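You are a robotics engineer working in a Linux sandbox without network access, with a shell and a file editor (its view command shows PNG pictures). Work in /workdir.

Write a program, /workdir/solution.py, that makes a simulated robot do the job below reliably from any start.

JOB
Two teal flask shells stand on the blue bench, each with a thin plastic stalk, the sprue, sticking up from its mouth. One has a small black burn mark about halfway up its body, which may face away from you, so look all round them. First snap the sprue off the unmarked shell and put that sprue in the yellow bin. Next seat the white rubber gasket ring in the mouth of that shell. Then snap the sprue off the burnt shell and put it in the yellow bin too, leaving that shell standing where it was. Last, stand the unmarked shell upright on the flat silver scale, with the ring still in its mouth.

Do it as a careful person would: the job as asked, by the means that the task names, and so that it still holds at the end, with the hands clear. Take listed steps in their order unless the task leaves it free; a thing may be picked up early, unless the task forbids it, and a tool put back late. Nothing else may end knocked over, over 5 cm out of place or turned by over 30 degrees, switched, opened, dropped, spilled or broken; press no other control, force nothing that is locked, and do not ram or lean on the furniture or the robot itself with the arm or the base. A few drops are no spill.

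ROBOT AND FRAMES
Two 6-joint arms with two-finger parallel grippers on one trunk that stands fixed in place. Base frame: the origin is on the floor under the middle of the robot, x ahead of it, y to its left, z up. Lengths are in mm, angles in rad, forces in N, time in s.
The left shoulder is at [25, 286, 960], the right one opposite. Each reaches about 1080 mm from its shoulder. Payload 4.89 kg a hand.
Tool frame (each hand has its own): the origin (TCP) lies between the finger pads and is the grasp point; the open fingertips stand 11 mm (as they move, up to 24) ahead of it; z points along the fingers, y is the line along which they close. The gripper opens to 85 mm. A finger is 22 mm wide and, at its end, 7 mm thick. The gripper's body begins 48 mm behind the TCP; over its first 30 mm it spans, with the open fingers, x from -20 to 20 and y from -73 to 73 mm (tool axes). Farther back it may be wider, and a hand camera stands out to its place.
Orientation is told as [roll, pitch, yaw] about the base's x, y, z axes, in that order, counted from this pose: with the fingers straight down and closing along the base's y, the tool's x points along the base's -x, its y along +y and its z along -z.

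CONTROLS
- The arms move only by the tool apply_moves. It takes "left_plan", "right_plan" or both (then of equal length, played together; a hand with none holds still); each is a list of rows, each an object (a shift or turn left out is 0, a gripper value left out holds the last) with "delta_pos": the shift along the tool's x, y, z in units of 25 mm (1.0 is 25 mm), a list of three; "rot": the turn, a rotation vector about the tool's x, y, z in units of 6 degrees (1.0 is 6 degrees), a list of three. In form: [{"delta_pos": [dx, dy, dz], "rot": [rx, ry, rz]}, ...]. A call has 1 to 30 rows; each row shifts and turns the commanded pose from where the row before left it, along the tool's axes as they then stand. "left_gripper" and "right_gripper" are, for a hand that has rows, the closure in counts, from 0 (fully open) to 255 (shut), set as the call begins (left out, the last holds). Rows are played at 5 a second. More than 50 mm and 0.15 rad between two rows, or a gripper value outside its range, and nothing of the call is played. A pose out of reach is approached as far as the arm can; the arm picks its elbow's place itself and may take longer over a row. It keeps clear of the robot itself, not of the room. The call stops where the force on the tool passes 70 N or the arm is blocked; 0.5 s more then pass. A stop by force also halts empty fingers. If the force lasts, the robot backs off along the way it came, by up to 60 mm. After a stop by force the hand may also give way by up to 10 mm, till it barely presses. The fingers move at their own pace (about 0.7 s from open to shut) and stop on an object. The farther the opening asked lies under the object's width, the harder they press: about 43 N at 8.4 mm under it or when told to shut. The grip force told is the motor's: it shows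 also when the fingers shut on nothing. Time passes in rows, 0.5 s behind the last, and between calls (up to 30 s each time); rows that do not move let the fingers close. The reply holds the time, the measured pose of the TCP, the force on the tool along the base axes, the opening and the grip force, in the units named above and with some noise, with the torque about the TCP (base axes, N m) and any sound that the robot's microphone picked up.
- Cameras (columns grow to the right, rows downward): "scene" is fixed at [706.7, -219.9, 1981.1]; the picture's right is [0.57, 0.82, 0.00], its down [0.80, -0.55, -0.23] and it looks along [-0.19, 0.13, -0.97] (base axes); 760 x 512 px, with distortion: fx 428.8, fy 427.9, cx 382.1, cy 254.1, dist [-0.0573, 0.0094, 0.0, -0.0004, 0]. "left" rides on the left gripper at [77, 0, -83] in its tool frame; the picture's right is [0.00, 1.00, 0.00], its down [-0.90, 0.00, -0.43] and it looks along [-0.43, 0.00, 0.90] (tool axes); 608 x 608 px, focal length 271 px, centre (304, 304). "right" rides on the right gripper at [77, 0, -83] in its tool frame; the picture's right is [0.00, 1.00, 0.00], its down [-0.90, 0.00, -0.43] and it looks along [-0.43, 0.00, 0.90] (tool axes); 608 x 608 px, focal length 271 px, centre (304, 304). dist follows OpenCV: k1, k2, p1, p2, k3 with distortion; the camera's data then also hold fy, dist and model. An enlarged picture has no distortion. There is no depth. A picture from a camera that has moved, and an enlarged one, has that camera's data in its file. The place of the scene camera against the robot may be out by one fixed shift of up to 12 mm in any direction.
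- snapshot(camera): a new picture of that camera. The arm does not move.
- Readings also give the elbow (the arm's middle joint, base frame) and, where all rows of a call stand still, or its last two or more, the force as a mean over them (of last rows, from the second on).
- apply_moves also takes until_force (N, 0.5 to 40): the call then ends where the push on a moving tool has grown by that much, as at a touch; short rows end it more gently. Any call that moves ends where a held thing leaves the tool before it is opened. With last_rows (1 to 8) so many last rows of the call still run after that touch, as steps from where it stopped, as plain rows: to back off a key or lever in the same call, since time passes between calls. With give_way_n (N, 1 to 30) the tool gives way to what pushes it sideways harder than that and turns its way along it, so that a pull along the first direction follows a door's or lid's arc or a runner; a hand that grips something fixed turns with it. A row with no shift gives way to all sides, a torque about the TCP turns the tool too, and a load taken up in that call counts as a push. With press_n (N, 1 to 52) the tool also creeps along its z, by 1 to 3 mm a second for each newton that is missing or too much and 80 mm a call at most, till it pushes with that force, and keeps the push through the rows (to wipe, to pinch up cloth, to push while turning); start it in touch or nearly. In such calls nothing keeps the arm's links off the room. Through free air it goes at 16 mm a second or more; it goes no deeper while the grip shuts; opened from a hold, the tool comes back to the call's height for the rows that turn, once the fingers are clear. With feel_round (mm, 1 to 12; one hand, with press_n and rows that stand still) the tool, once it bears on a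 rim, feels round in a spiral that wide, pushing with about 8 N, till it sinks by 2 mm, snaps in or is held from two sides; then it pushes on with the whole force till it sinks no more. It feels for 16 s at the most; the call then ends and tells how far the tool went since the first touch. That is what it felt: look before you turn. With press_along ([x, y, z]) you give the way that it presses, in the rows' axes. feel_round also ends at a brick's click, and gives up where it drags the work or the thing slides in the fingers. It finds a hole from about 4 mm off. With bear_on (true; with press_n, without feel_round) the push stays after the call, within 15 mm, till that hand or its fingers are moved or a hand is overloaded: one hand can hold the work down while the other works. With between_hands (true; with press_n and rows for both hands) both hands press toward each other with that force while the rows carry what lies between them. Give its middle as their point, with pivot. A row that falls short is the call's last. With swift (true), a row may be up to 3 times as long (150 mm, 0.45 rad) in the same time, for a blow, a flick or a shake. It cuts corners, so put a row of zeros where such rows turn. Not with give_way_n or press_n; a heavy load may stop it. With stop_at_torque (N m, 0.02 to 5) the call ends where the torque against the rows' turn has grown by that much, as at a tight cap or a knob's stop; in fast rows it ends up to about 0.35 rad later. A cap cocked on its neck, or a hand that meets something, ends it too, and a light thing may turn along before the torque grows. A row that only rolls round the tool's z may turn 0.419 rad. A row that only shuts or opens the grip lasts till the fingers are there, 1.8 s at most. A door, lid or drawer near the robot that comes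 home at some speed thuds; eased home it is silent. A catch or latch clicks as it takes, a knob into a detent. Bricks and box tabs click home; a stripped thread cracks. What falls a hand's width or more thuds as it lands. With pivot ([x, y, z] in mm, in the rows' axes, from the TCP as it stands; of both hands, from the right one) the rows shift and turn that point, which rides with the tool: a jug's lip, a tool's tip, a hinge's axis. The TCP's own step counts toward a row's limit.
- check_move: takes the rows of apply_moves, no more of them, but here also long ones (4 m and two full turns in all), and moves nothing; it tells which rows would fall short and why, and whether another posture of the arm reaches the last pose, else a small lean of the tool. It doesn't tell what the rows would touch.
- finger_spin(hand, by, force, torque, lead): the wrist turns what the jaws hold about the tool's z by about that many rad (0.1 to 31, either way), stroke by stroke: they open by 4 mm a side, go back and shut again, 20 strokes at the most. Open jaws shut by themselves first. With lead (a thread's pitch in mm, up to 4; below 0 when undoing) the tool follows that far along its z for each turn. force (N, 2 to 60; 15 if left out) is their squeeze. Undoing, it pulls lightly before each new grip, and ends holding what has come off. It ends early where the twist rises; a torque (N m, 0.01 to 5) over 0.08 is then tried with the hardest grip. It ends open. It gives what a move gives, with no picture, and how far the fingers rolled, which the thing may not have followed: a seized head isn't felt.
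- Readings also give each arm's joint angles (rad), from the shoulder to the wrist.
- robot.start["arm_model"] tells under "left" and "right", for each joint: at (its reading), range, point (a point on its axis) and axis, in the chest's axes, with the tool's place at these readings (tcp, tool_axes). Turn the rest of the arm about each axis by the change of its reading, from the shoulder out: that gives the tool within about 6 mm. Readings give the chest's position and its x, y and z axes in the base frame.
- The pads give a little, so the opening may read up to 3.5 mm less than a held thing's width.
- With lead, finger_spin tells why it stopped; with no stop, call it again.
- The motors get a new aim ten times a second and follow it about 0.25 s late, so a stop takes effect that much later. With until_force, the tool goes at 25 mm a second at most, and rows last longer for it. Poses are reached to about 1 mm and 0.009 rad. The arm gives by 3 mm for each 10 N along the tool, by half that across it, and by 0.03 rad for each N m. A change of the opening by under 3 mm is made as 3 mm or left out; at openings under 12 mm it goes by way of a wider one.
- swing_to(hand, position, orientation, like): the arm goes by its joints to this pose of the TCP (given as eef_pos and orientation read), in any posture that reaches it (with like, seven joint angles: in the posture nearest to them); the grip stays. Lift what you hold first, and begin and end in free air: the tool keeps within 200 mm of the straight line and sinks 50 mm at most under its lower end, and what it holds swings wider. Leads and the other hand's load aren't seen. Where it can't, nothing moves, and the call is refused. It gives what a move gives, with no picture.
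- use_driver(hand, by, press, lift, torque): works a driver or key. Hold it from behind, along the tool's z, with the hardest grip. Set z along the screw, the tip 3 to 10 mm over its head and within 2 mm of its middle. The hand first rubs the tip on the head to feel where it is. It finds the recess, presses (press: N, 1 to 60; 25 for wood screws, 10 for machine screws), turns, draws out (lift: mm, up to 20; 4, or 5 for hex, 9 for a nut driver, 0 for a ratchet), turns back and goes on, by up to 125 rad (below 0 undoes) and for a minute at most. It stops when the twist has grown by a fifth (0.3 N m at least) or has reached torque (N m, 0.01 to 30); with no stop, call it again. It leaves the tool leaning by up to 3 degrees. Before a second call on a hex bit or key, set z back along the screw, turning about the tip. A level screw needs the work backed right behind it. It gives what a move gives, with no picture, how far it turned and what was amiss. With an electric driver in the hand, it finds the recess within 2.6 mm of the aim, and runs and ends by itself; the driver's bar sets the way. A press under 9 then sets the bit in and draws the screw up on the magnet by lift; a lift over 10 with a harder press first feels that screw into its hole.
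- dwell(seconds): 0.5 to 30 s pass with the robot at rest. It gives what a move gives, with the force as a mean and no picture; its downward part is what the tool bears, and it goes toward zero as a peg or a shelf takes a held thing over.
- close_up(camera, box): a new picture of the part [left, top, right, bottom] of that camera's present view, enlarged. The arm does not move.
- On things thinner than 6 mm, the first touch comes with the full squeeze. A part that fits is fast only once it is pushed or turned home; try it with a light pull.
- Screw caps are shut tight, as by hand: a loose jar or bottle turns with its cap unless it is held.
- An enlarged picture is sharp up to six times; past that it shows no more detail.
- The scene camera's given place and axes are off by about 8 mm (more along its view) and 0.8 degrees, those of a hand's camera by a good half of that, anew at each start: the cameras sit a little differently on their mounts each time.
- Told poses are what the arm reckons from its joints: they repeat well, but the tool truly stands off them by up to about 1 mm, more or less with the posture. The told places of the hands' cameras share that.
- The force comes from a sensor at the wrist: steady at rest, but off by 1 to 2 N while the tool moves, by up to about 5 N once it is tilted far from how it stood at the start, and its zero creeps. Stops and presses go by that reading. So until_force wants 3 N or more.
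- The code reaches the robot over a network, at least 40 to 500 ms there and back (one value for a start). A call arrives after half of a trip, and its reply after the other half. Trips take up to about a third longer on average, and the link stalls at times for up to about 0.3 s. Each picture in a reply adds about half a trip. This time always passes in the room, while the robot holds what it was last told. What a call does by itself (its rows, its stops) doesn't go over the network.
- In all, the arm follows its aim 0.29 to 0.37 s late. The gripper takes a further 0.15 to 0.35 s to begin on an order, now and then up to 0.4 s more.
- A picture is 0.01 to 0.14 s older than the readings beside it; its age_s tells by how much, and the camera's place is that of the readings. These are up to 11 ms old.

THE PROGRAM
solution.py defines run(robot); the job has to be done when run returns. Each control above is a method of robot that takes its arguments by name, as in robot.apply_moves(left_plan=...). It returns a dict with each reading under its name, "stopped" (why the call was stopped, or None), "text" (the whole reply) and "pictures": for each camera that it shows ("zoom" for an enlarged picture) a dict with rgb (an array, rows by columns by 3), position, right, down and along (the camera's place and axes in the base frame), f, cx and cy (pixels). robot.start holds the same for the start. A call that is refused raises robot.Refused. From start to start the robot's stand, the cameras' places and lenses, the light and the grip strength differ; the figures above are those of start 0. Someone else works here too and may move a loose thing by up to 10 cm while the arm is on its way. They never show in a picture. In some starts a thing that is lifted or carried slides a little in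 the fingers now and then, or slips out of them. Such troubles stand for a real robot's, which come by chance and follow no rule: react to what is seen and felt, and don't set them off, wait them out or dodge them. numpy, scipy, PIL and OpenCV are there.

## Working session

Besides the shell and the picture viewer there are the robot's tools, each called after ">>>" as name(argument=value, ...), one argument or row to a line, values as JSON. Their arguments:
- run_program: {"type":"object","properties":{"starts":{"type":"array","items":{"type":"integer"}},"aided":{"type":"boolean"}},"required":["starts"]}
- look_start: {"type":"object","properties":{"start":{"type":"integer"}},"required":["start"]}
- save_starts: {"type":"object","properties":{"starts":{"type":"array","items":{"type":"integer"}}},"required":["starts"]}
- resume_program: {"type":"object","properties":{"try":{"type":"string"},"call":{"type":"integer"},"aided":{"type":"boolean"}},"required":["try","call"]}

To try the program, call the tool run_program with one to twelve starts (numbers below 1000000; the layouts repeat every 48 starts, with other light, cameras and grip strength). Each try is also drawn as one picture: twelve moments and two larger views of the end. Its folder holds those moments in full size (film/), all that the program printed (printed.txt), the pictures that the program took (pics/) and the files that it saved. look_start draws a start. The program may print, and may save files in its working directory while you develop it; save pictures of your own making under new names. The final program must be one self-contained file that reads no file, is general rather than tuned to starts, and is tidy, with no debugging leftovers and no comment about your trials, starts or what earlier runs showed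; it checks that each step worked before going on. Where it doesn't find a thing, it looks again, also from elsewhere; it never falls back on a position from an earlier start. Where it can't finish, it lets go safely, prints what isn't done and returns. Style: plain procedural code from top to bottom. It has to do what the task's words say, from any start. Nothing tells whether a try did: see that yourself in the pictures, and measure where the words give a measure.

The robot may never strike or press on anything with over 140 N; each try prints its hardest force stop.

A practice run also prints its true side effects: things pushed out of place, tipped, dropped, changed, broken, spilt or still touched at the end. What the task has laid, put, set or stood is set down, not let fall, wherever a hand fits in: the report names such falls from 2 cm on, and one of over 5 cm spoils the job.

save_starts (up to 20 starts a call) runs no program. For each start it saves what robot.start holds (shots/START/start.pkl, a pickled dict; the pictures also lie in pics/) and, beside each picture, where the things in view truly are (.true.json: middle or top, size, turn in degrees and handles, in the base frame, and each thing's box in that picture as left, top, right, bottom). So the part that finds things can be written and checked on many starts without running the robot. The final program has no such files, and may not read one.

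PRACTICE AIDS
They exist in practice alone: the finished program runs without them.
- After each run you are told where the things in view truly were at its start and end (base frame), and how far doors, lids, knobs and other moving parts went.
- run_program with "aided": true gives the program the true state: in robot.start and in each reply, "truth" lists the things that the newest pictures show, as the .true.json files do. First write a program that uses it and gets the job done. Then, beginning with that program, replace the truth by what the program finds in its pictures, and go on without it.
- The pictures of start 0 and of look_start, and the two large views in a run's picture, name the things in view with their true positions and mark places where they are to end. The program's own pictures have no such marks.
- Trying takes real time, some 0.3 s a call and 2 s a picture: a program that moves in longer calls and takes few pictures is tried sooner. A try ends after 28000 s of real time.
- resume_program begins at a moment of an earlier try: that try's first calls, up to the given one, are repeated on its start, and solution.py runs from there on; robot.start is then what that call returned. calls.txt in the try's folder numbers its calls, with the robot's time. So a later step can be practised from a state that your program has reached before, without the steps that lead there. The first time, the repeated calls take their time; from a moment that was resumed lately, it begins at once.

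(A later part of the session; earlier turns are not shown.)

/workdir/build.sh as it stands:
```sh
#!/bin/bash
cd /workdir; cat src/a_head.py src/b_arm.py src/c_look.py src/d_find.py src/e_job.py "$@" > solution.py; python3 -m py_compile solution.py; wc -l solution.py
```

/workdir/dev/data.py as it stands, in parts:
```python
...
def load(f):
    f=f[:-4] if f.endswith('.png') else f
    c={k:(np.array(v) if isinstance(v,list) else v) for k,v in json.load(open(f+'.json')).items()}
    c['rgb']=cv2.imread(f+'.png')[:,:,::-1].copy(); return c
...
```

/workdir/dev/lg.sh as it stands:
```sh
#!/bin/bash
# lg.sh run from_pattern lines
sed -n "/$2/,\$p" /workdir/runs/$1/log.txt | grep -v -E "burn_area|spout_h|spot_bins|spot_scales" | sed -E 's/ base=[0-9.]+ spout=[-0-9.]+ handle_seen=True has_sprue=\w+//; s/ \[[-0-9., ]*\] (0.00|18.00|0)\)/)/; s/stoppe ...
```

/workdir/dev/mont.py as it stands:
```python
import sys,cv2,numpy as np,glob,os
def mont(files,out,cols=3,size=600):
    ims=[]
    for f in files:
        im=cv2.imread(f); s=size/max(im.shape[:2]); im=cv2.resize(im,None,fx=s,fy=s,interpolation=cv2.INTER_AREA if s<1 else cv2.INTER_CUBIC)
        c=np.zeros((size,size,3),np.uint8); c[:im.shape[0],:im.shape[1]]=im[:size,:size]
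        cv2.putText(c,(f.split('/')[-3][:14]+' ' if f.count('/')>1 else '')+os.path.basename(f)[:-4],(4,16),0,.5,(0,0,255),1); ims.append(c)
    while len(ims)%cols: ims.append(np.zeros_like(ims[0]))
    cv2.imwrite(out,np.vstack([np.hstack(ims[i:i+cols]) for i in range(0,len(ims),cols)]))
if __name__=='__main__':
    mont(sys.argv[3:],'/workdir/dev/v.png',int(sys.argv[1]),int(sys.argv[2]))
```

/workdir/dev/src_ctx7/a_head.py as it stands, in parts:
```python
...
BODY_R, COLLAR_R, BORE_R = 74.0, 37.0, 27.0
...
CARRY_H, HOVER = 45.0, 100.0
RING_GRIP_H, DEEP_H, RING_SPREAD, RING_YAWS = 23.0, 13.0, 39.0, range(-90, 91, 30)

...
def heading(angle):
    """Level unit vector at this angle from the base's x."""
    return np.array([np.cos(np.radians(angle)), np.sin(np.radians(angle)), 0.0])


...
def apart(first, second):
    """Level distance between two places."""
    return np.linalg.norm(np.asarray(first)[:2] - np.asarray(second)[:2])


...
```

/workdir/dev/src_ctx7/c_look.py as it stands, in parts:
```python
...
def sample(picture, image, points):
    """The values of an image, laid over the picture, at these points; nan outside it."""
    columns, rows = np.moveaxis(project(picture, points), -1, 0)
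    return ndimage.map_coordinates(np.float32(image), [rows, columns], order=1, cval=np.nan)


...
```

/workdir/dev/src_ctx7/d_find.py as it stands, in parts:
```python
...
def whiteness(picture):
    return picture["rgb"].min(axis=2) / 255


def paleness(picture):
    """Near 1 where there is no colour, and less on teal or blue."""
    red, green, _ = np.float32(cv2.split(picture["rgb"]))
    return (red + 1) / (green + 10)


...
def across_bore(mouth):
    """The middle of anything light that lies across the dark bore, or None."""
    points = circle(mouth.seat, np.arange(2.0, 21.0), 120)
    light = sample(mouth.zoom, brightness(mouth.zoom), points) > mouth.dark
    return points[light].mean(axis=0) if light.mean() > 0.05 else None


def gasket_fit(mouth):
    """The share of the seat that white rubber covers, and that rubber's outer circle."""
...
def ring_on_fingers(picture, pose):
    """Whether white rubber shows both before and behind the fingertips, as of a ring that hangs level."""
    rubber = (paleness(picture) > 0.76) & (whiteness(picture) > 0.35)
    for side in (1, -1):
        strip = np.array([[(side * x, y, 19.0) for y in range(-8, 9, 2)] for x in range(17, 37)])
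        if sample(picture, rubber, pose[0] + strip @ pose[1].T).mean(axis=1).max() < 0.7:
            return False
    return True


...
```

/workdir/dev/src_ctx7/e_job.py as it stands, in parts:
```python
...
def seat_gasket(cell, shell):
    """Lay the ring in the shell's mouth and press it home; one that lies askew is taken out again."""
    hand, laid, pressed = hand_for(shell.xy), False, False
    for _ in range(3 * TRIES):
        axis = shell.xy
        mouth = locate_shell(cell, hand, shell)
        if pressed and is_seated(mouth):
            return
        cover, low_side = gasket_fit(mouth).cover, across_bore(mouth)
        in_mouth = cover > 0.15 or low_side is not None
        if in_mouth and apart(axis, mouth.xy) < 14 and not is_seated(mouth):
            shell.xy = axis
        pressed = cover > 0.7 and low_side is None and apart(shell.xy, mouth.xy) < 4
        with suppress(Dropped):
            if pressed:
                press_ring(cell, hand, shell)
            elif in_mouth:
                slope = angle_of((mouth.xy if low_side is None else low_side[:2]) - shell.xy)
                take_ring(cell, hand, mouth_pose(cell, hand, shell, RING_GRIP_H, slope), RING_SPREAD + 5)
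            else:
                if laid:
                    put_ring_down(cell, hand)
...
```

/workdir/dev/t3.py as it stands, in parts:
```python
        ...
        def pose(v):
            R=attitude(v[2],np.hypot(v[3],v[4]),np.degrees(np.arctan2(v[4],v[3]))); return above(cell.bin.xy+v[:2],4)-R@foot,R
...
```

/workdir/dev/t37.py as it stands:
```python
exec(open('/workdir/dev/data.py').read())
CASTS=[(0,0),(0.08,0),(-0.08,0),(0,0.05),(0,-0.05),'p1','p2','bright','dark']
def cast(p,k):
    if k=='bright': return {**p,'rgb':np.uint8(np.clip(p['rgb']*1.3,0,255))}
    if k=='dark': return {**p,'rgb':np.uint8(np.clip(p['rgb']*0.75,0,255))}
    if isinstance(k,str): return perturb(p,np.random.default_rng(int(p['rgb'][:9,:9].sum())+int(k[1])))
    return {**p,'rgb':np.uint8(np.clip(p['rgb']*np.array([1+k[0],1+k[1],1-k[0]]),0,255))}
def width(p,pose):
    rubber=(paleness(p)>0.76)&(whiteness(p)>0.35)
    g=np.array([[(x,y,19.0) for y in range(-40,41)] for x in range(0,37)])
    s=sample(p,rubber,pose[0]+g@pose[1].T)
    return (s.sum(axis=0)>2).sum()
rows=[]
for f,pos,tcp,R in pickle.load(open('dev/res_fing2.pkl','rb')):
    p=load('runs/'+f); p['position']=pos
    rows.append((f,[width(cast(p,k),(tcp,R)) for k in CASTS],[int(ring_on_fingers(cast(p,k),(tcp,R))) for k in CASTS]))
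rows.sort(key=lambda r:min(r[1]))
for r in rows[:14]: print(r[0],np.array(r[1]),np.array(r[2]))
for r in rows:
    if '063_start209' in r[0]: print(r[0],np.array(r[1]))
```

View /workdir/dev/v.png

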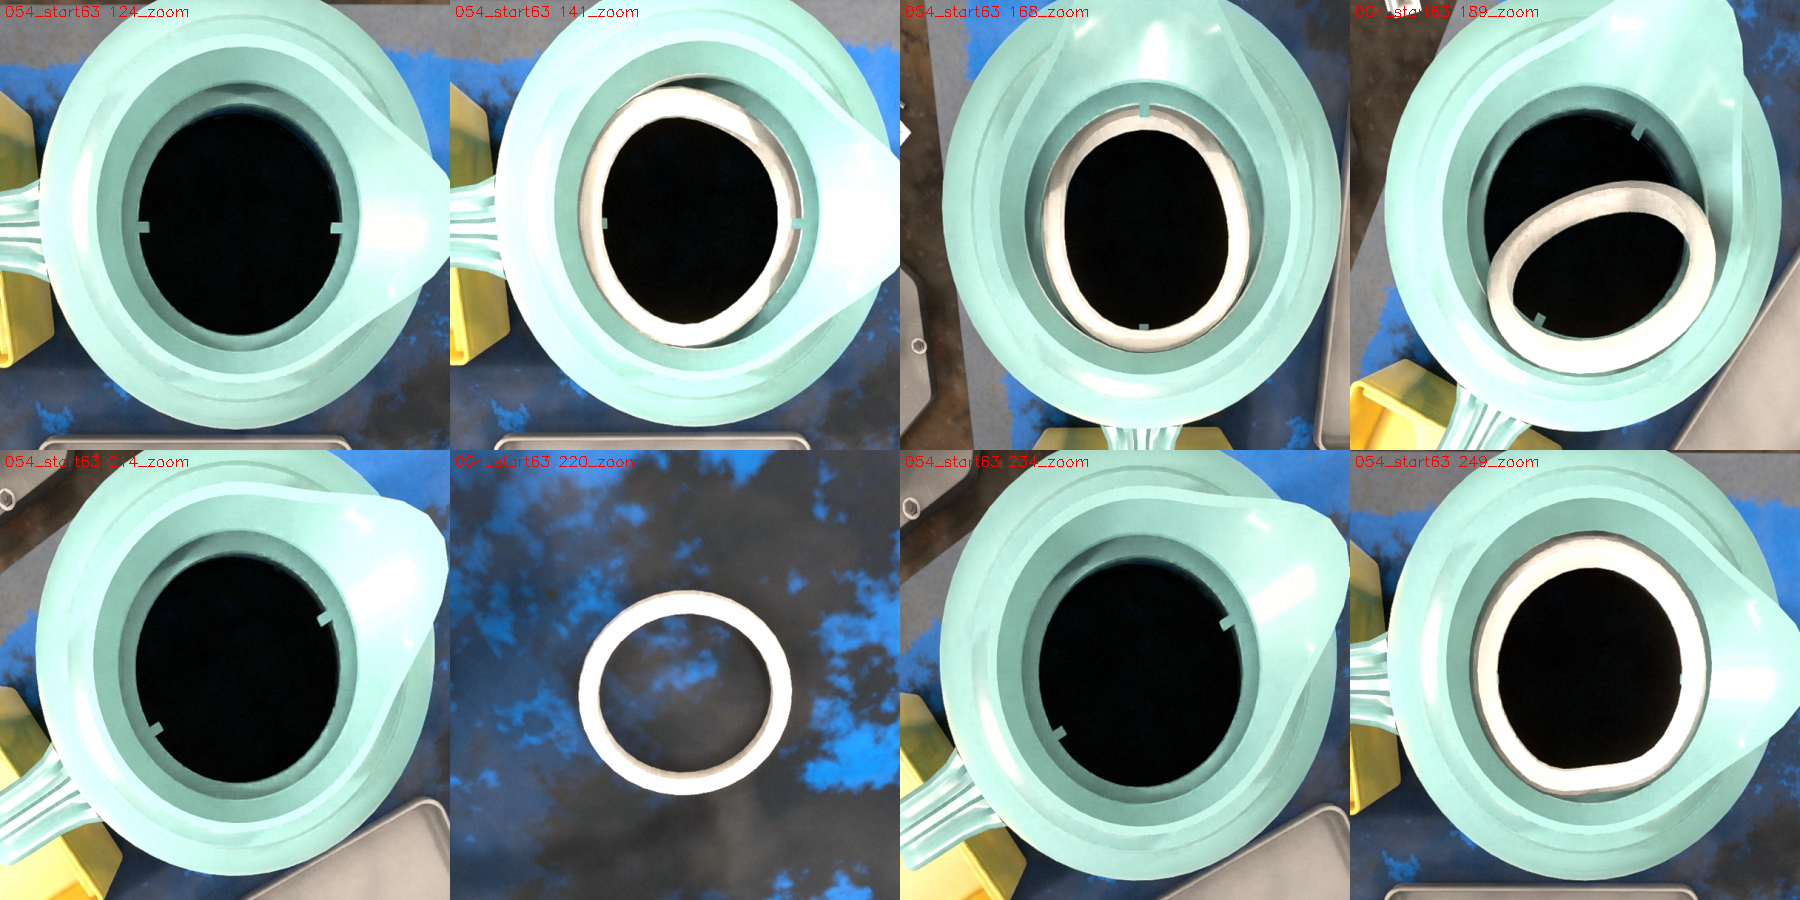

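```bash
cd /workdir && python3 - <<'E'
import re
def sub(f,a,b):
    s=open(f).read(); assert s.count(a)==1,(f,a,s.count(a)); open(f,'w').write(s.replace(a,b))
sub('src/d_find.py','''    """Whether white rubber shows both before and behind the fingertips, as of a ring that hangs level."""
    rubber = (paleness(picture) > 0.76) & (whiteness(picture) > 0.35)
    for side in (1, -1):
        strip = np.array([[(side * x, y, 19.0) for y in range(-8, 9, 2)] for x in range(17, 37)])
        if sample(picture, rubber, pose[0] + strip @ pose[1].T).mean(axis=1).max() < 0.7:
            return False
''','''    """Whether white rubber shows all round the fingertips, as of a ring that is stretched level on them."""
    rubber = (paleness(picture) > 0.76) & (whiteness(picture) > 0.35)
    for bearing, least_radius in ((0, 17), (180, 17), (55, 28), (-55, 28)):
        rays = [heading(bearing + offset) for offset in range(-10, 11, 2)]
        arcs = np.multiply.outer(np.arange(least_radius, 37), rays) + (0, 0, 19)
        if sample(picture, rubber, pose[0] + arcs @ pose[1].T).mean(axis=1).max() < 0.7:
            return False
''')
sub('src/e_job.py','''        cover, low_side = gasket_fit(mouth).cover, across_bore(mouth)
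        in_mouth = cover > 0.15 or low_side is not None
''','''        fit, low_side = gasket_fit(mouth), across_bore(mouth)
        in_mouth = fit.cover > 0.15 or low_side is not None
        on_seat = fit.cover > 0.7 and fit.radius > BORE_R + 2.1 and low_side is None
''')
sub('src/e_job.py','''        pressed = cover > 0.7 and low_side is None and apart(shell.xy, mouth.xy) < 4
''','''        pressed = on_seat and apart(shell.xy, mouth.xy) < 4
''')
sub('src/e_job.py','one that lies askew is taken out again.','one that is askew or sunken is taken out again.')
sub('src/a_head.py','23.0, 13.0, 39.0','23.0, 15.0, 39.0')
E
cat > dev/t39.py <<'E'
exec(open('/workdir/dev/t37.py').read().split('def width')[0])
for f,pos,tcp,R in pickle.load(open('dev/res_fing2.pkl','rb')):
    p=load('runs/'+f); p['position']=pos
    r=[int(ring_on_fingers(cast(p,k),(tcp,R))) for k in CASTS]
    if not all(r): print(f,r)
E
python3 dev/t39.py; grep -n "pose\[0\]\[2\] + 15" src/e_job.py; ./build.sh dev/trace.py
```

```text
036_start30/pics/124_left [1, 1, 1, 1, 1, 1, 1, 1, 0]
063_start209/pics/264_left [0, 0, 0, 0, 0, 0, 0, 0, 0]
063_start209/pics/296_left [0, 0, 0, 0, 0, 0, 0, 0, 0]
063_start209/pics/304_left [0, 0, 0, 0, 0, 0, 0, 0, 0]
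398:        if tool_pose(cell, hand)[0][2] < pose[0][2] + 15:
1383 solution.py
```

```bash
cd /workdir && sed -i 's/pose\[0\]\[2\] + 15:/pose[0][2] + 13:/' src/e_job.py && ./build.sh dev/trace.py
```

```text
1383 solution.py
```

>>> run_program(
  starts=[300,301,302,303,304,305,306,307,308,309],
)

```text
start 300: the program ran to its end; ended at 553 s after 267 calls; force stops 0; side effects: none; picture: runs/067_start300/film.png
truly, at the start (base frame, mm): untrimmed flask shell middle [635.0, 176.0, 903.0], turned -90.0 degrees; sprue middle [635.0, 200.0, 1102.0], turned -90.0 degrees; sample bin middle [630.0, -50.0, 782.0], turned 0.0 degrees; gasket ring middle [700.0, 400.0, 723.0]; shell top [635.0, 200.0, 1067.0], turned -90.0 degrees; flask shell with a black burn mark middle [635.0, -324.0, 903.0], turned -90.0 degrees; sprue middle [635.0, -300.0, 1102.0], turned -90.0 degrees; bench scale middle [890.0, -190.0, 729.0], turned -90.0 degrees
truly, at the end (base frame, mm): untrimmed flask shell middle [886.0, -216.0, 921.0], turned -91.0 degrees; sprue middle [607.0, -71.0, 727.0], turned -180.0 degrees; sample bin middle [630.0, -50.0, 782.0], turned 0.0 degrees; gasket ring middle [886.0, -192.0, 1089.0]; shell top [887.0, -192.0, 1085.0], turned -91.0 degrees; flask shell with a black burn mark middle [635.0, -324.0, 903.0], turned -90.0 degrees; sprue middle [599.0, -41.0, 736.0], turned 119.0 degrees; bench scale middle [890.0, -190.0, 729.0], turned -90.0 degrees
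truly, parts that move: power switch of the foil press turns from 0 (shut) to 90 (open) degrees: 90 at the start, 90 to 90 on the way, 90 at the end; air valve of the foil press turns from 90 (shut) to 0 (open) degrees: 0 at the start, 0 to 0 on the way, 0 at the end; bench scale tare button slides from 0 (shut) to 2 (open) mm: -0 at the start, -0 to -0 on the way, -0 at the end; stamp button of the foil press slides from 0 (shut) to 6 (open) mm: -0 at the start, -0 to -0 on the way, -0 at the end; dwell switch of the foil press turns from 0 (shut) to 90 (open) degrees: 0 at the start, 0 to 0 on the way, 0 at the end; stop button of the foil press slides from 0 (shut) to 6 (open) mm: -0 at the start, -0 to -0 on the way, -0 at the end; heat switch of the foil press turns from 0 (shut) to 90 (open) degrees: 90 at the start, 90 to 90 on the way, 90 at the end
The job is done.
t 552.7 {'pick_up_ring': 2, 'take_ring': 3, 'put_ring_down': 1, 'find': 20}

start 301: the program ran to its end; ended at 646 s after 275 calls; force stops 0; side effects: none; picture: runs/067_start301/film.png
truly, at the start (base frame, mm): untrimmed flask shell middle [635.0, 226.0, 903.0], turned -90.0 degrees; sprue middle [635.0, 250.0, 1102.0], turned -90.0 degrees; sample bin middle [630.0, 0.0, 782.0], turned 0.0 degrees; gasket ring middle [700.0, 450.0, 723.0]; shell top [635.0, 250.0, 1067.0], turned -90.0 degrees; flask shell with a black burn mark middle [635.0, -274.0, 903.0], turned -90.0 degrees; sprue middle [635.0, -250.0, 1102.0], turned -90.0 degrees; bench scale middle [890.0, -140.0, 729.0], turned -90.0 degrees
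truly, at the end (base frame, mm): untrimmed flask shell middle [884.0, -163.0, 921.0], turned -107.0 degrees; sprue middle [597.0, -19.0, 727.0], turned 174.0 degrees; sample bin middle [630.0, 0.0, 782.0], turned 0.0 degrees; gasket ring middle [891.0, -140.0, 1089.0]; shell top [891.0, -140.0, 1085.0], turned -107.0 degrees; flask shell with a black burn mark middle [635.0, -273.0, 903.0], turned -89.0 degrees; sprue middle [600.0, 15.0, 734.0], turned 109.0 degrees; bench scale middle [890.0, -140.0, 729.0], turned -90.0 degrees
truly, parts that move: power switch of the foil press turns from 0 (shut) to 90 (open) degrees: 90 at the start, 90 to 90 on the way, 90 at the end; bench scale tare button slides from 0 (shut) to 2 (open) mm: -0 at the start, -0 to -0 on the way, -0 at the end; air valve of the foil press turns from 90 (shut) to 0 (open) degrees: 0 at the start, 0 to 0 on the way, 0 at the end; stamp button of the foil press slides from 0 (shut) to 6 (open) mm: -0 at the start, -0 to -0 on the way, -0 at the end; dwell switch of the foil press turns from 0 (shut) to 90 (open) degrees: 0 at the start, 0 to 0 on the way, 0 at the end; stop button of the foil press slides from 0 (shut) to 6 (open) mm: -0 at the start, -0 to -0 on the way, -0 at the end; heat switch of the foil press turns from 0 (shut) to 90 (open) degrees: 90 at the start, 90 to 90 on the way, 90 at the end
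c 199 ['stopped in row 5 (right hand): the held thing left the tool; the commanded pose is now the measured one']
The job is done.
t 646.1 {'press_ring': 2, 'carry_shell': 2, 'find': 20}

start 302: the program ran to its end; ended at 416 s after 217 calls; force stops 0; side effects: none; picture: runs/067_start302/film.png
truly, at the start (base frame, mm): untrimmed flask shell middle [635.0, 126.0, 903.0], turned -90.0 degrees; sprue middle [635.0, 150.0, 1102.0], turned -90.0 degrees; sample bin middle [630.0, -100.0, 782.0], turned 0.0 degrees; gasket ring middle [700.0, 350.0, 723.0]; shell top [635.0, 150.0, 1067.0], turned -90.0 degrees; flask shell with a black burn mark middle [635.0, -374.0, 903.0], turned -90.0 degrees; sprue middle [635.0, -350.0, 1102.0], turned -90.0 degrees; bench scale middle [890.0, -240.0, 729.0], turned -90.0 degrees
truly, at the end (base frame, mm): untrimmed flask shell middle [883.0, -263.0, 921.0], turned -105.0 degrees; sprue middle [601.0, -120.0, 727.0], turned 177.0 degrees; sample bin middle [630.0, -100.0, 782.0], turned 0.0 degrees; gasket ring middle [889.0, -240.0, 1089.0]; shell top [889.0, -240.0, 1085.0], turned -105.0 degrees; flask shell with a black burn mark middle [635.0, -374.0, 903.0], turned -90.0 degrees; sprue middle [604.0, -72.0, 727.0], turned 81.0 degrees; bench scale middle [890.0, -240.0, 729.0], turned -90.0 degrees
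truly, parts that move: power switch of the foil press turns from 0 (shut) to 90 (open) degrees: 90 at the start, 90 to 90 on the way, 90 at the end; air valve of the foil press turns from 90 (shut) to 0 (open) degrees: 0 at the start, 0 to 0 on the way, 0 at the end; bench scale tare button slides from 0 (shut) to 2 (open) mm: -0 at the start, -0 to -0 on the way, -0 at the end; stamp button of the foil press slides from 0 (shut) to 6 (open) mm: -0 at the start, -0 to -0 on the way, -0 at the end; dwell switch of the foil press turns from 0 (shut) to 90 (open) degrees: 0 at the start, 0 to 0 on the way, 0 at the end; stop button of the foil press slides from 0 (shut) to 6 (open) mm: -0 at the start, -0 to -0 on the way, -0 at the end; heat switch of the foil press turns from 0 (shut) to 90 (open) degrees: 90 at the start, 90 to 90 on the way, 90 at the end
The job is done.
t 415.6 {}

start 303: the program ran to its end; ended at 393 s after 220 calls; force stops 0; side effects: none; picture: runs/067_start303/film.png
truly, at the start (base frame, mm): untrimmed flask shell middle [585.0, 126.0, 903.0], turned -90.0 degrees; sprue middle [585.0, 150.0, 1102.0], turned -90.0 degrees; sample bin middle [580.0, -100.0, 782.0], turned 0.0 degrees; gasket ring middle [650.0, 350.0, 723.0]; shell top [585.0, 150.0, 1067.0], turned -90.0 degrees; flask shell with a black burn mark middle [585.0, -374.0, 903.0], turned -90.0 degrees; sprue middle [585.0, -350.0, 1102.0], turned -90.0 degrees; bench scale middle [840.0, -240.0, 729.0], turned -90.0 degrees
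truly, at the end (base frame, mm): untrimmed flask shell middle [841.0, -266.0, 921.0], turned -90.0 degrees; sprue middle [546.0, -119.0, 727.0], turned 174.0 degrees; sample bin middle [580.0, -100.0, 782.0], turned 0.0 degrees; gasket ring middle [841.0, -242.0, 1089.0]; shell top [840.0, -242.0, 1085.0], turned -90.0 degrees; flask shell with a black burn mark middle [585.0, -374.0, 903.0], turned -90.0 degrees; sprue middle [561.0, -91.0, 735.0], turned 142.0 degrees; bench scale middle [840.0, -240.0, 729.0], turned -90.0 degrees
truly, parts that move: power switch of the foil press turns from 0 (shut) to 90 (open) degrees: 90 at the start, 90 to 90 on the way, 90 at the end; air valve of the foil press turns from 90 (shut) to 0 (open) degrees: 0 at the start, 0 to 0 on the way, 0 at the end; bench scale tare button slides from 0 (shut) to 2 (open) mm: -0 at the start, -0 to -0 on the way, -0 at the end; stamp button of the foil press slides from 0 (shut) to 6 (open) mm: -0 at the start, -0 to -0 on the way, -0 at the end; dwell switch of the foil press turns from 0 (shut) to 90 (open) degrees: 0 at the start, 0 to 0 on the way, 0 at the end; stop button of the foil press slides from 0 (shut) to 6 (open) mm: -0 at the start, -0 to -0 on the way, -0 at the end; heat switch of the foil press turns from 0 (shut) to 90 (open) degrees: 90 at the start, 90 to 90 on the way, 90 at the end
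The job is done.
t 392.5 {}

start 304: the program ran to its end; ended at 413 s after 218 calls; force stops 0; side effects: none; picture: runs/067_start304/film.png
truly, at the start (base frame, mm): untrimmed flask shell middle [585.0, 176.0, 903.0], turned -90.0 degrees; sprue middle [585.0, 200.0, 1102.0], turned -90.0 degrees; sample bin middle [580.0, -50.0, 782.0], turned 0.0 degrees; gasket ring middle [650.0, 400.0, 723.0]; shell top [585.0, 200.0, 1067.0], turned -90.0 degrees; flask shell with a black burn mark middle [585.0, -324.0, 903.0], turned -90.0 degrees; sprue middle [585.0, -300.0, 1102.0], turned -90.0 degrees; bench scale middle [840.0, -190.0, 729.0], turned -90.0 degrees
truly, at the end (base frame, mm): untrimmed flask shell middle [837.0, -214.0, 921.0], turned -91.0 degrees; sprue middle [548.0, -68.0, 727.0], turned 171.0 degrees; sample bin middle [580.0, -50.0, 782.0], turned 0.0 degrees; gasket ring middle [838.0, -190.0, 1089.0]; shell top [837.0, -190.0, 1085.0], turned -91.0 degrees; flask shell with a black burn mark middle [585.0, -324.0, 903.0], turned -90.0 degrees; sprue middle [545.0, -30.0, 733.0], turned 131.0 degrees; bench scale middle [840.0, -190.0, 729.0], turned -90.0 degrees
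truly, parts that move: power switch of the foil press turns from 0 (shut) to 90 (open) degrees: 90 at the start, 90 to 90 on the way, 90 at the end; air valve of the foil press turns from 90 (shut) to 0 (open) degrees: 0 at the start, 0 to 0 on the way, 0 at the end; stamp button of the foil press slides from 0 (shut) to 6 (open) mm: -0 at the start, -0 to -0 on the way, -0 at the end; dwell switch of the foil press turns from 0 (shut) to 90 (open) degrees: 0 at the start, 0 to 0 on the way, 0 at the end; stop button of the foil press slides from 0 (shut) to 6 (open) mm: -0 at the start, -0 to -0 on the way, -0 at the end; bench scale tare button slides from 0 (shut) to 2 (open) mm: -0 at the start, -0 to -0 on the way, -0 at the end; heat switch of the foil press turns from 0 (shut) to 90 (open) degrees: 90 at the start, 90 to 90 on the way, 90 at the end
The job is done.
t 412.9 {}

start 305: the program ran to its end; ended at 412 s after 211 calls; force stops 0; side effects: none; picture: runs/067_start305/film.png
truly, at the start (base frame, mm): untrimmed flask shell middle [635.0, 176.0, 903.0], turned -90.0 degrees; sprue middle [635.0, 200.0, 1102.0], turned -90.0 degrees; sample bin middle [630.0, -50.0, 782.0], turned 0.0 degrees; gasket ring middle [700.0, 400.0, 723.0]; shell top [635.0, 200.0, 1067.0], turned -90.0 degrees; flask shell with a black burn mark middle [635.0, -324.0, 903.0], turned -90.0 degrees; sprue middle [635.0, -300.0, 1102.0], turned -90.0 degrees; bench scale middle [890.0, -190.0, 729.0], turned -90.0 degrees
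truly, at the end (base frame, mm): untrimmed flask shell middle [887.0, -213.0, 921.0], turned -94.0 degrees; sprue middle [608.0, -76.0, 727.0], turned -178.0 degrees; sample bin middle [630.0, -50.0, 782.0], turned 0.0 degrees; gasket ring middle [889.0, -188.0, 1089.0]; shell top [889.0, -189.0, 1085.0], turned -94.0 degrees; flask shell with a black burn mark middle [636.0, -324.0, 903.0], turned -89.0 degrees; sprue middle [604.0, -41.0, 735.0], turned 117.0 degrees; bench scale middle [890.0, -190.0, 729.0], turned -90.0 degrees
truly, parts that move: power switch of the foil press turns from 0 (shut) to 90 (open) degrees: 90 at the start, 90 to 90 on the way, 90 at the end; air valve of the foil press turns from 90 (shut) to 0 (open) degrees: 0 at the start, 0 to 0 on the way, 0 at the end; bench scale tare button slides from 0 (shut) to 2 (open) mm: -0 at the start, -0 to -0 on the way, -0 at the end; stamp button of the foil press slides from 0 (shut) to 6 (open) mm: -0 at the start, -0 to -0 on the way, -0 at the end; dwell switch of the foil press turns from 0 (shut) to 90 (open) degrees: 0 at the start, 0 to 0 on the way, 0 at the end; stop button of the foil press slides from 0 (shut) to 6 (open) mm: -0 at the start, -0 to -0 on the way, -0 at the end; heat switch of the foil press turns from 0 (shut) to 90 (open) degrees: 90 at the start, 90 to 90 on the way, 90 at the end
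The job is done.
t 411.9 {}

start 306: the program ran to its end; ended at 450 s after 214 calls; force stops 0; side effects: none; picture: runs/067_start306/film.png
truly, at the start (base frame, mm): untrimmed flask shell middle [635.0, 226.0, 903.0], turned -90.0 degrees; sprue middle [635.0, 250.0, 1102.0], turned -90.0 degrees; sample bin middle [630.0, 0.0, 782.0], turned 0.0 degrees; gasket ring middle [700.0, 450.0, 723.0]; shell top [635.0, 250.0, 1067.0], turned -90.0 degrees; flask shell with a black burn mark middle [635.0, -274.0, 903.0], turned -90.0 degrees; sprue middle [635.0, -250.0, 1102.0], turned -90.0 degrees; bench scale middle [890.0, -140.0, 729.0], turned -90.0 degrees
truly, at the end (base frame, mm): untrimmed flask shell middle [890.0, -161.0, 921.0], turned -90.0 degrees; sprue middle [599.0, -21.0, 727.0], turned 175.0 degrees; sample bin middle [630.0, 0.0, 782.0], turned 0.0 degrees; gasket ring middle [890.0, -137.0, 1089.0]; shell top [890.0, -137.0, 1085.0], turned -90.0 degrees; flask shell with a black burn mark middle [635.0, -274.0, 903.0], turned -90.0 degrees; sprue middle [635.0, 21.0, 731.0], turned 109.0 degrees; bench scale middle [890.0, -140.0, 729.0], turned -90.0 degrees
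truly, parts that move: power switch of the foil press turns from 0 (shut) to 90 (open) degrees: 90 at the start, 90 to 90 on the way, 90 at the end; air valve of the foil press turns from 90 (shut) to 0 (open) degrees: 0 at the start, 0 to 0 on the way, 0 at the end; stamp button of the foil press slides from 0 (shut) to 6 (open) mm: -0 at the start, -0 to -0 on the way, -0 at the end; dwell switch of the foil press turns from 0 (shut) to 90 (open) degrees: 0 at the start, 0 to 0 on the way, 0 at the end; stop button of the foil press slides from 0 (shut) to 6 (open) mm: -0 at the start, -0 to -0 on the way, -0 at the end; bench scale tare button slides from 0 (shut) to 2 (open) mm: -0 at the start, -0 to -0 on the way, -0 at the end; heat switch of the foil press turns from 0 (shut) to 90 (open) degrees: 90 at the start, 90 to 90 on the way, 90 at the end
The job is done.
t 449.7 {}

start 307: the program ran to its end; ended at 531 s after 225 calls; force stops 0; side effects: none; picture: runs/067_start307/film.png
truly, at the start (base frame, mm): untrimmed flask shell middle [635.0, 126.0, 903.0], turned -90.0 degrees; sprue middle [635.0, 150.0, 1102.0], turned -90.0 degrees; sample bin middle [630.0, -100.0, 782.0], turned 0.0 degrees; gasket ring middle [700.0, 350.0, 723.0]; shell top [635.0, 150.0, 1067.0], turned -90.0 degrees; flask shell with a black burn mark middle [635.0, -374.0, 903.0], turned -90.0 degrees; sprue middle [635.0, -350.0, 1102.0], turned -90.0 degrees; bench scale middle [890.0, -240.0, 729.0], turned -90.0 degrees
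truly, at the end (base frame, mm): untrimmed flask shell middle [884.0, -263.0, 921.0], turned -105.0 degrees; sprue middle [600.0, -119.0, 727.0], turned 174.0 degrees; sample bin middle [630.0, -100.0, 782.0], turned 0.0 degrees; gasket ring middle [890.0, -240.0, 1089.0]; shell top [890.0, -240.0, 1085.0], turned -105.0 degrees; flask shell with a black burn mark middle [635.0, -374.0, 903.0], turned -89.0 degrees; sprue middle [602.0, -72.0, 727.0], turned 77.0 degrees; bench scale middle [890.0, -240.0, 729.0], turned -90.0 degrees
truly, parts that move: power switch of the foil press turns from 0 (shut) to 90 (open) degrees: 90 at the start, 90 to 90 on the way, 90 at the end; air valve of the foil press turns from 90 (shut) to 0 (open) degrees: 0 at the start, 0 to 0 on the way, 0 at the end; bench scale tare button slides from 0 (shut) to 2 (open) mm: -0 at the start, -0 to -0 on the way, -0 at the end; stamp button of the foil press slides from 0 (shut) to 6 (open) mm: -0 at the start, -0 to -0 on the way, -0 at the end; dwell switch of the foil press turns from 0 (shut) to 90 (open) degrees: 0 at the start, 0 to 0 on the way, 0 at the end; stop button of the foil press slides from 0 (shut) to 6 (open) mm: -0 at the start, -0 to -0 on the way, -0 at the end; heat switch of the foil press turns from 0 (shut) to 90 (open) degrees: 90 at the start, 90 to 90 on the way, 90 at the end
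The job is done.
t 531.0 {}

start 308: the program ran to its end; ended at 428 s after 215 calls; force stops 0; side effects: none; picture: runs/067_start308/film.png
truly, at the start (base frame, mm): untrimmed flask shell middle [585.0, 126.0, 903.0], turned -90.0 degrees; sprue middle [585.0, 150.0, 1102.0], turned -90.0 degrees; sample bin middle [580.0, -100.0, 782.0], turned 0.0 degrees; gasket ring middle [650.0, 350.0, 723.0]; shell top [585.0, 150.0, 1067.0], turned -90.0 degrees; flask shell with a black burn mark middle [585.0, -374.0, 903.0], turned -90.0 degrees; sprue middle [585.0, -350.0, 1102.0], turned -90.0 degrees; bench scale middle [840.0, -240.0, 729.0], turned -90.0 degrees
truly, at the end (base frame, mm): untrimmed flask shell middle [840.0, -263.0, 921.0], turned -89.0 degrees; sprue middle [547.0, -120.0, 727.0], turned 176.0 degrees; sample bin middle [580.0, -100.0, 782.0], turned 0.0 degrees; gasket ring middle [840.0, -239.0, 1089.0]; shell top [840.0, -239.0, 1085.0], turned -89.0 degrees; flask shell with a black burn mark middle [585.0, -374.0, 903.0], turned -90.0 degrees; sprue middle [572.0, -90.0, 733.0], turned 174.0 degrees; bench scale middle [840.0, -240.0, 729.0], turned -90.0 degrees
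truly, parts that move: power switch of the foil press turns from 0 (shut) to 90 (open) degrees: 90 at the start, 90 to 90 on the way, 90 at the end; air valve of the foil press turns from 90 (shut) to 0 (open) degrees: 0 at the start, 0 to 0 on the way, 0 at the end; bench scale tare button slides from 0 (shut) to 2 (open) mm: -0 at the start, -0 to -0 on the way, -0 at the end; stamp button of the foil press slides from 0 (shut) to 6 (open) mm: -0 at the start, -0 to -0 on the way, -0 at the end; dwell switch of the foil press turns from 0 (shut) to 90 (open) degrees: 0 at the start, 0 to 0 on the way, 0 at the end; stop button of the foil press slides from 0 (shut) to 6 (open) mm: -0 at the start, -0 to -0 on the way, -0 at the end; heat switch of the foil press turns from 0 (shut) to 90 (open) degrees: 90 at the start, 90 to 90 on the way, 90 at the end
The job is done.
t 428.1 {}

start 309: the program ran to its end; ended at 404 s after 189 calls; force stops 0; side effects: none; picture: runs/067_start309/film.png
truly, at the start (base frame, mm): untrimmed flask shell middle [585.0, 176.0, 903.0], turned -90.0 degrees; sprue middle [585.0, 200.0, 1102.0], turned -90.0 degrees; sample bin middle [580.0, -50.0, 782.0], turned 0.0 degrees; gasket ring middle [650.0, 400.0, 723.0]; shell top [585.0, 200.0, 1067.0], turned -90.0 degrees; flask shell with a black burn mark middle [585.0, -324.0, 903.0], turned -90.0 degrees; sprue middle [585.0, -300.0, 1102.0], turned -90.0 degrees; bench scale middle [840.0, -190.0, 729.0], turned -90.0 degrees
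truly, at the end (base frame, mm): untrimmed flask shell middle [587.0, 177.0, 903.0], turned -90.0 degrees; sprue middle [548.0, -65.0, 727.0], turned 175.0 degrees; sample bin middle [580.0, -50.0, 782.0], turned 0.0 degrees; gasket ring middle [674.0, 121.0, 723.0]; shell top [587.0, 201.0, 1067.0], turned -90.0 degrees; flask shell with a black burn mark middle [585.0, -324.0, 903.0], turned -90.0 degrees; sprue middle [585.0, -300.0, 1102.0], turned -90.0 degrees; bench scale middle [840.0, -190.0, 729.0], turned -90.0 degrees
truly, parts that move: power switch of the foil press turns from 0 (shut) to 90 (open) degrees: 90 at the start, 90 to 90 on the way, 90 at the end; air valve of the foil press turns from 90 (shut) to 0 (open) degrees: 0 at the start, 0 to 0 on the way, 0 at the end; stamp button of the foil press slides from 0 (shut) to 6 (open) mm: -0 at the start, -0 to -0 on the way, -0 at the end; dwell switch of the foil press turns from 0 (shut) to 90 (open) degrees: 0 at the start, 0 to 0 on the way, 0 at the end; stop button of the foil press slides from 0 (shut) to 6 (open) mm: -0 at the start, -0 to -0 on the way, -0 at the end; bench scale tare button slides from 0 (shut) to 2 (open) mm: -0 at the start, -0 to -0 on the way, -0 at the end; heat switch of the foil press turns from 0 (shut) to 90 (open) degrees: 90 at the start, 90 to 90 on the way, 90 at the end
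Stopped because the ring lies where the hand cannot reach it: the ring is not seated; the burnt shell's sprue is not in the bin; the unmarked shell is not on the scale.
t 403.7 {'snap_sprue': 1, 'pick_up_ring': 2, 'take_ring': 4, 'put_ring_down': 3, 'drag_ring': 1, 'press_ring': 0, 'carry_shell': 0, 'find_bin': 2, 'find': 14}
```

```bash
cd /workdir && for r in runs/067*; do awk -v r=$(basename $r) '/lay_ring/{f=1;next} f==1&&/measure_mouth/{m=$0;f=2} f==2&&/gasket_fit/{sub(/.*gasket_fit/,"");print r, $0;f=0}' $r/log.txt | sed -E 's/ dark=[0-9.]+//; s/xy=\[[^]]*\] //g'; done; for s in 300 309; do echo == $s; dev/lg.sh 067_start$s "pick_up_ring" 140 140 | grep -E "lay_ring|press_ring|take_ring|put_ring|ring_on|gasket_fit|across|!!|spot_rings|RAISED" | awk '!s[$2 $3]++' | head -34; done; python3 dev/mont.py 4 450 $(ls runs/067_start300/pics/*_zoom.png | sed -n '19,20p') $(ls runs/067_start309/pics/*_zoom.png | sed -n '19,22p') $(ls runs/067_start309/pics/*_left.png | tail -2)
```

```text
067_start300 ({radius=25.73}) -> {cover=0.86 radius=30.42 misfit=2.43 bulge=3.91}
067_start300 ({radius=25.15}) -> {cover=1.00 radius=30.60 misfit=0.16 bulge=0.16}
067_start301 ({radius=24.36}) -> {cover=1.00 radius=29.70 misfit=0.98 bulge=1.36}
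067_start302 ({radius=26.15}) -> {cover=1.00 radius=31.44 misfit=0.96 bulge=1.92}
067_start303 ({radius=24.33}) -> {cover=1.00 radius=30.23 misfit=0.59 bulge=0.49}
067_start304 ({radius=24.35}) -> {cover=1.00 radius=29.94 misfit=0.44 bulge=1.15}
067_start305 ({radius=24.34}) -> {cover=1.00 radius=30.73 misfit=0.80 bulge=0.13}
067_start306 ({radius=25.31}) -> {cover=1.00 radius=30.64 misfit=0.15 bulge=0.18}
067_start307 ({radius=24.46}) -> {cover=1.00 radius=30.05 misfit=0.39 bulge=1.14}
067_start308 ({radius=24.45}) -> {cover=1.00 radius=29.59 misfit=1.11 bulge=1.70}
067_start309 ({radius=27.46}) -> {cover=0.53 radius=32.61 misfit=3.00 bulge=0.27}
== 300
 196.9 c94 ring_on_fingers(pic ([700.8, 400.2, 777.7],M)) -> True
 212.8 c104 ring_on_fingers(pic ([636.6, 200.4, 1127.4],M)) -> True
 234.1 c110 lay_ring(left {xy=[636.4, 199.8]}) -> None
 238.2 c114 gasket_fit({xy=[638.2, 194.8] radius=25.73 dark=0.26}) -> {cover=0.86 xy=[640.0, 195.5] radius=30.42 misfit=2.43 bulge=3.91}
 238.2 c114 across_bore({xy=[638.2, 194.8] radius=25.73 dark=0.26}) -> None
 252.2 c120 take_ring(left ([636.4, 199.8, 1090.0],M) 44.00) -> None
 264.3 c125 !! ['touch 12
 274.4 c130 !! ['touch 5
 277.8 c131 put_ring_down(left) -> None
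 284.3 c135 gasket_fit({xy=[636.6, 201.1] radius=26.95 dark=0.26}) -> {cover=0.00 xy=[636.7, 201.2] radius=29.50 misfit=2.43 bulge=0.12}
 284.3 c135 across_bore({xy=[636.6, 201.1] radius=26.95 dark=0.26}) -> None
 287.4 c137 spot_rings(pic ([701.2, 396.8],(335.25,335.25))) -> ({xy=[709.5, 393.0] yaw=0 score=0.69})
 290.7 c139 spot_rings(pic ([709.5, 393.0],(55,55))) -> ({xy=[711.5, 395.0] yaw=0 score=0.68})
 302.1 c146 !! ['touch 5
 309.3 c149 take_ring(left ([712.4, 394.9, 743.0],M) 39.00) -> None
 309.3 c150 ring_on_fingers(pic ([711.8, 395.1, 777.5],M)) -> True
 324.1 c157 ring_on_fingers(pic ([636.4, 201.3, 1127.1],M)) -> True
 345.7 c163 lay_ring(left {xy=[636.7, 201.2]}) -> None
 349.2 c167 gasket_fit({xy=[636.6, 201.3] radius=25.15 dark=0.26}) -> {cover=1.00 xy=[636.6, 201.2] radius=30.60 misfit=0.16 bulge=0.16}
 349.2 c167 across_bore({xy=[636.6, 201.3] radius=25.15 dark=0.26}) -> None
 391.5 c188 press_ring(left {xy=[636.6, 201.3]}) -> None
 395.0 c192 gasket_fit({xy=[636.9, 201.5] radius=25.49 dark=0.26}) -> {cover=1.00 xy=[637.0, 201.3] radius=30.47 misfit=0.21 bulge=0.35}
 428.2 c212 !! ['heard: pop']
 458.8 c224 !! ['touch 12
 493.2 c239 gasket_fit({xy=[635.8, 200.8] radius=25.67 dark=0.26}) -> {cover=1.00 xy=[635.9, 200.5] radius=30.72 misfit=0.14 bulge=0.24}
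 527.8 c256 !! ['stopped in row 12 (right hand): the force on the tool change']
 543.7 c265 gasket_fit({xy=[886.1, -192.4] radius=25.69 dark=0.51}) -> {cover=1.00 xy=[886.1, -192.5] radius=30.68 misfit=0.19 bulge=0.24}
== 309
 204.2 c97 ring_on_fingers(pic ([650.7, 400.3, 777.6],M)) -> True
 216.4 c104 ring_on_fingers(pic ([586.4, 199.8, 1127.4],M)) -> True
 238.6 c110 lay_ring(left {xy=[586.2, 199.7]}) -> None
 242.1 c114 gasket_fit({xy=[586.9, 199.6] radius=27.46 dark=0.26}) -> {cover=0.53 xy=[589.3, 198.4] radius=32.61 misfit=3.00 bulge=0.27}
 242.1 c114 across_bore({xy=[586.9, 199.6] radius=27.46 dark=0.26}) -> [577.3, 204.9, 1067.0]
 254.3 c120 take_ring(left ([586.2, 199.7, 1090.0],M) 44.00) -> None
 273.4 c128 !! ['touch 4
 276.6 c129 put_ring_down(left) -> None
 282.8 c133 gasket_fit({xy=[585.2, 199.9] radius=26.52 dark=0.27}) -> {cover=0.10 xy=[585.4, 200.6] radius=28.75 misfit=2.07 bulge=1.35}
 282.8 c133 across_bore({xy=[585.2, 199.9] radius=26.52 dark=0.27}) -> [580.7, 198.1, 1067.0]
 303.9 c142 take_ring(left ([586.2, 199.7, 1090.0],M) 44.00) -> None
 322.9 c150 !! ['touch 4
 326.2 c151 put_ring_down(left) -> None
 345.0 c163 gasket_fit({xy=[597.3, 190.9] radius=23.88 dark=0.26}) -> {cover=0.63 xy=[595.9, 194.0] radius=30.88 misfit=4.37 bulge=2.11}
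 345.0 c163 across_bore({xy=[597.3, 190.9] radius=23.88 dark=0.26}) -> [605.1, 181.5, 1067.0]
 360.1 c170 take_ring(left ([597.3, 190.9, 1090.0],M) 44.00) -> None
 379.7 c178 !! ['touch 4
 383.0 c179 put_ring_down(left) -> None
 390.1 c183 gasket_fit({xy=[587.4, 201.1] radius=26.99 dark=0.26}) -> {cover=0.00 xy=[587.2, 200.3] radius=28.92 misfit=1.54 bulge=1.02}
 390.1 c183 across_bore({xy=[587.4, 201.1] radius=26.99 dark=0.26}) -> None
 393.2 c185 spot_rings(pic ([650.2, 398.2],(335.25,335.25))) -> ({xy=[675.0, 120.0] yaw=0 score=0.39})
 396.3 c187 spot_rings(pic ([675.0, 120.0],(335.25,335.25))) -> ({xy=[672.8, 119.2] yaw=0 score=0.64})
 396.3 c187 drag_ring RAISED CannotFinish('the ring lies where the hand cannot reach it')
 396.3 c187 pick_up_ring RAISED CannotFinish('the ring lies where the hand cannot reach it')
```

View /workdir/dev/v.png

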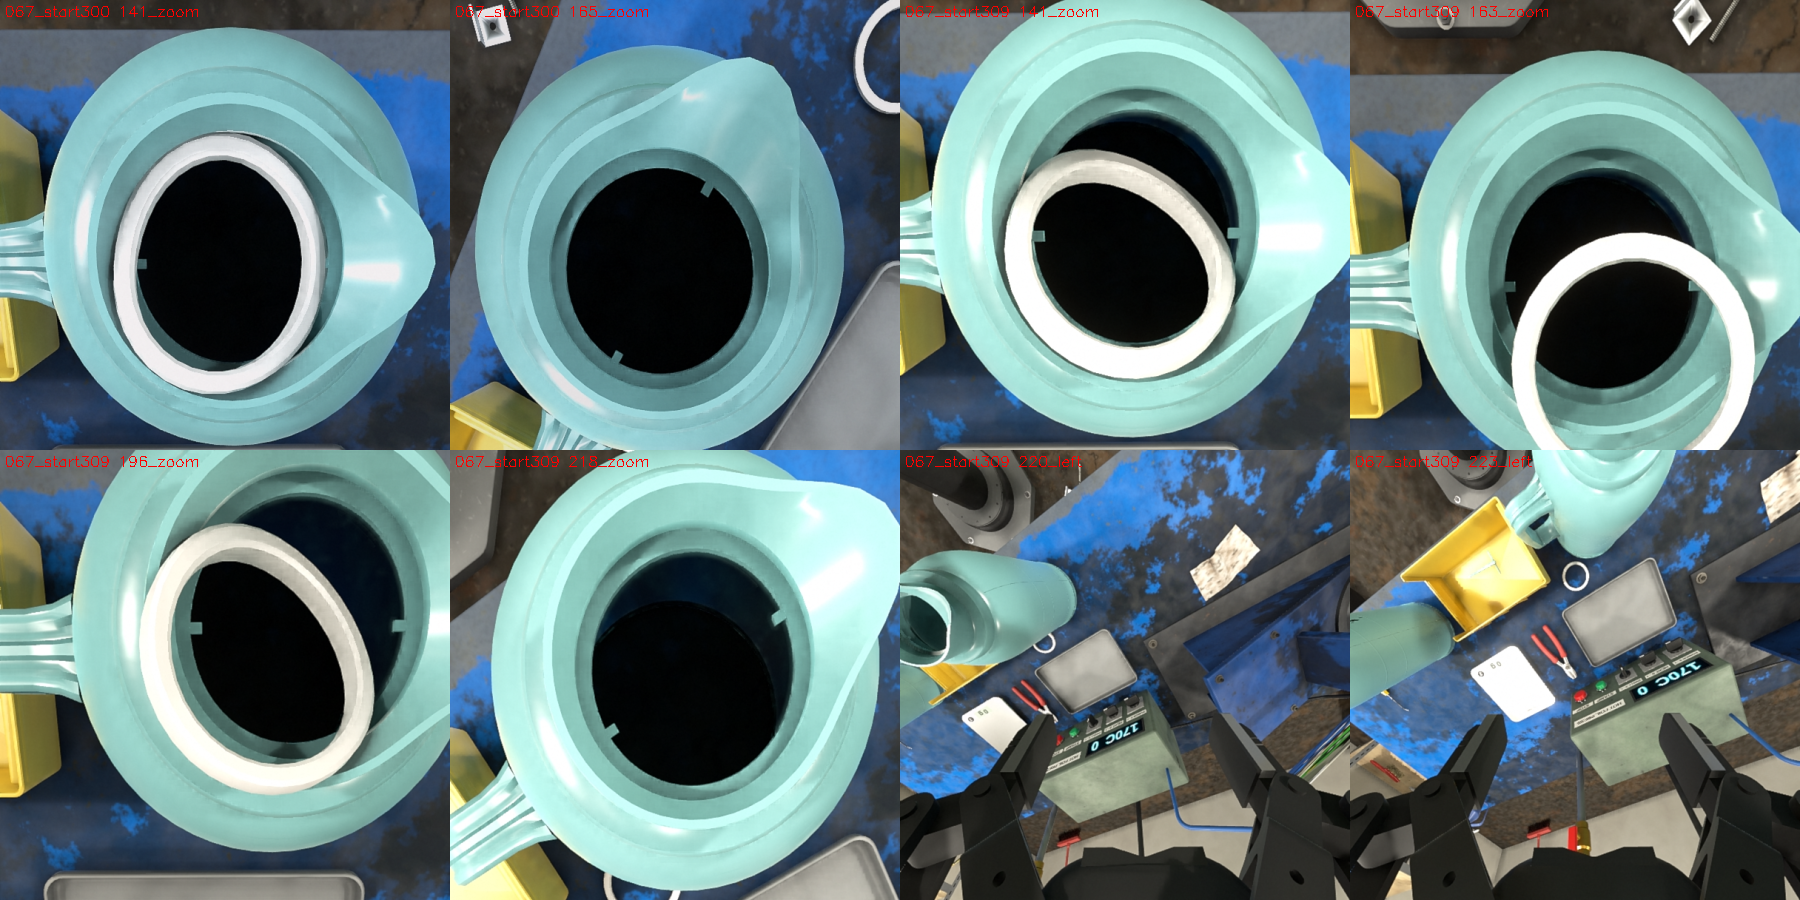

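>>> save_starts(
  starts=[309],
)

```text
shots/309: start.pkl, pics/000_scene.true.json, pics/000_right.true.json, pics/000_left.true.json
```

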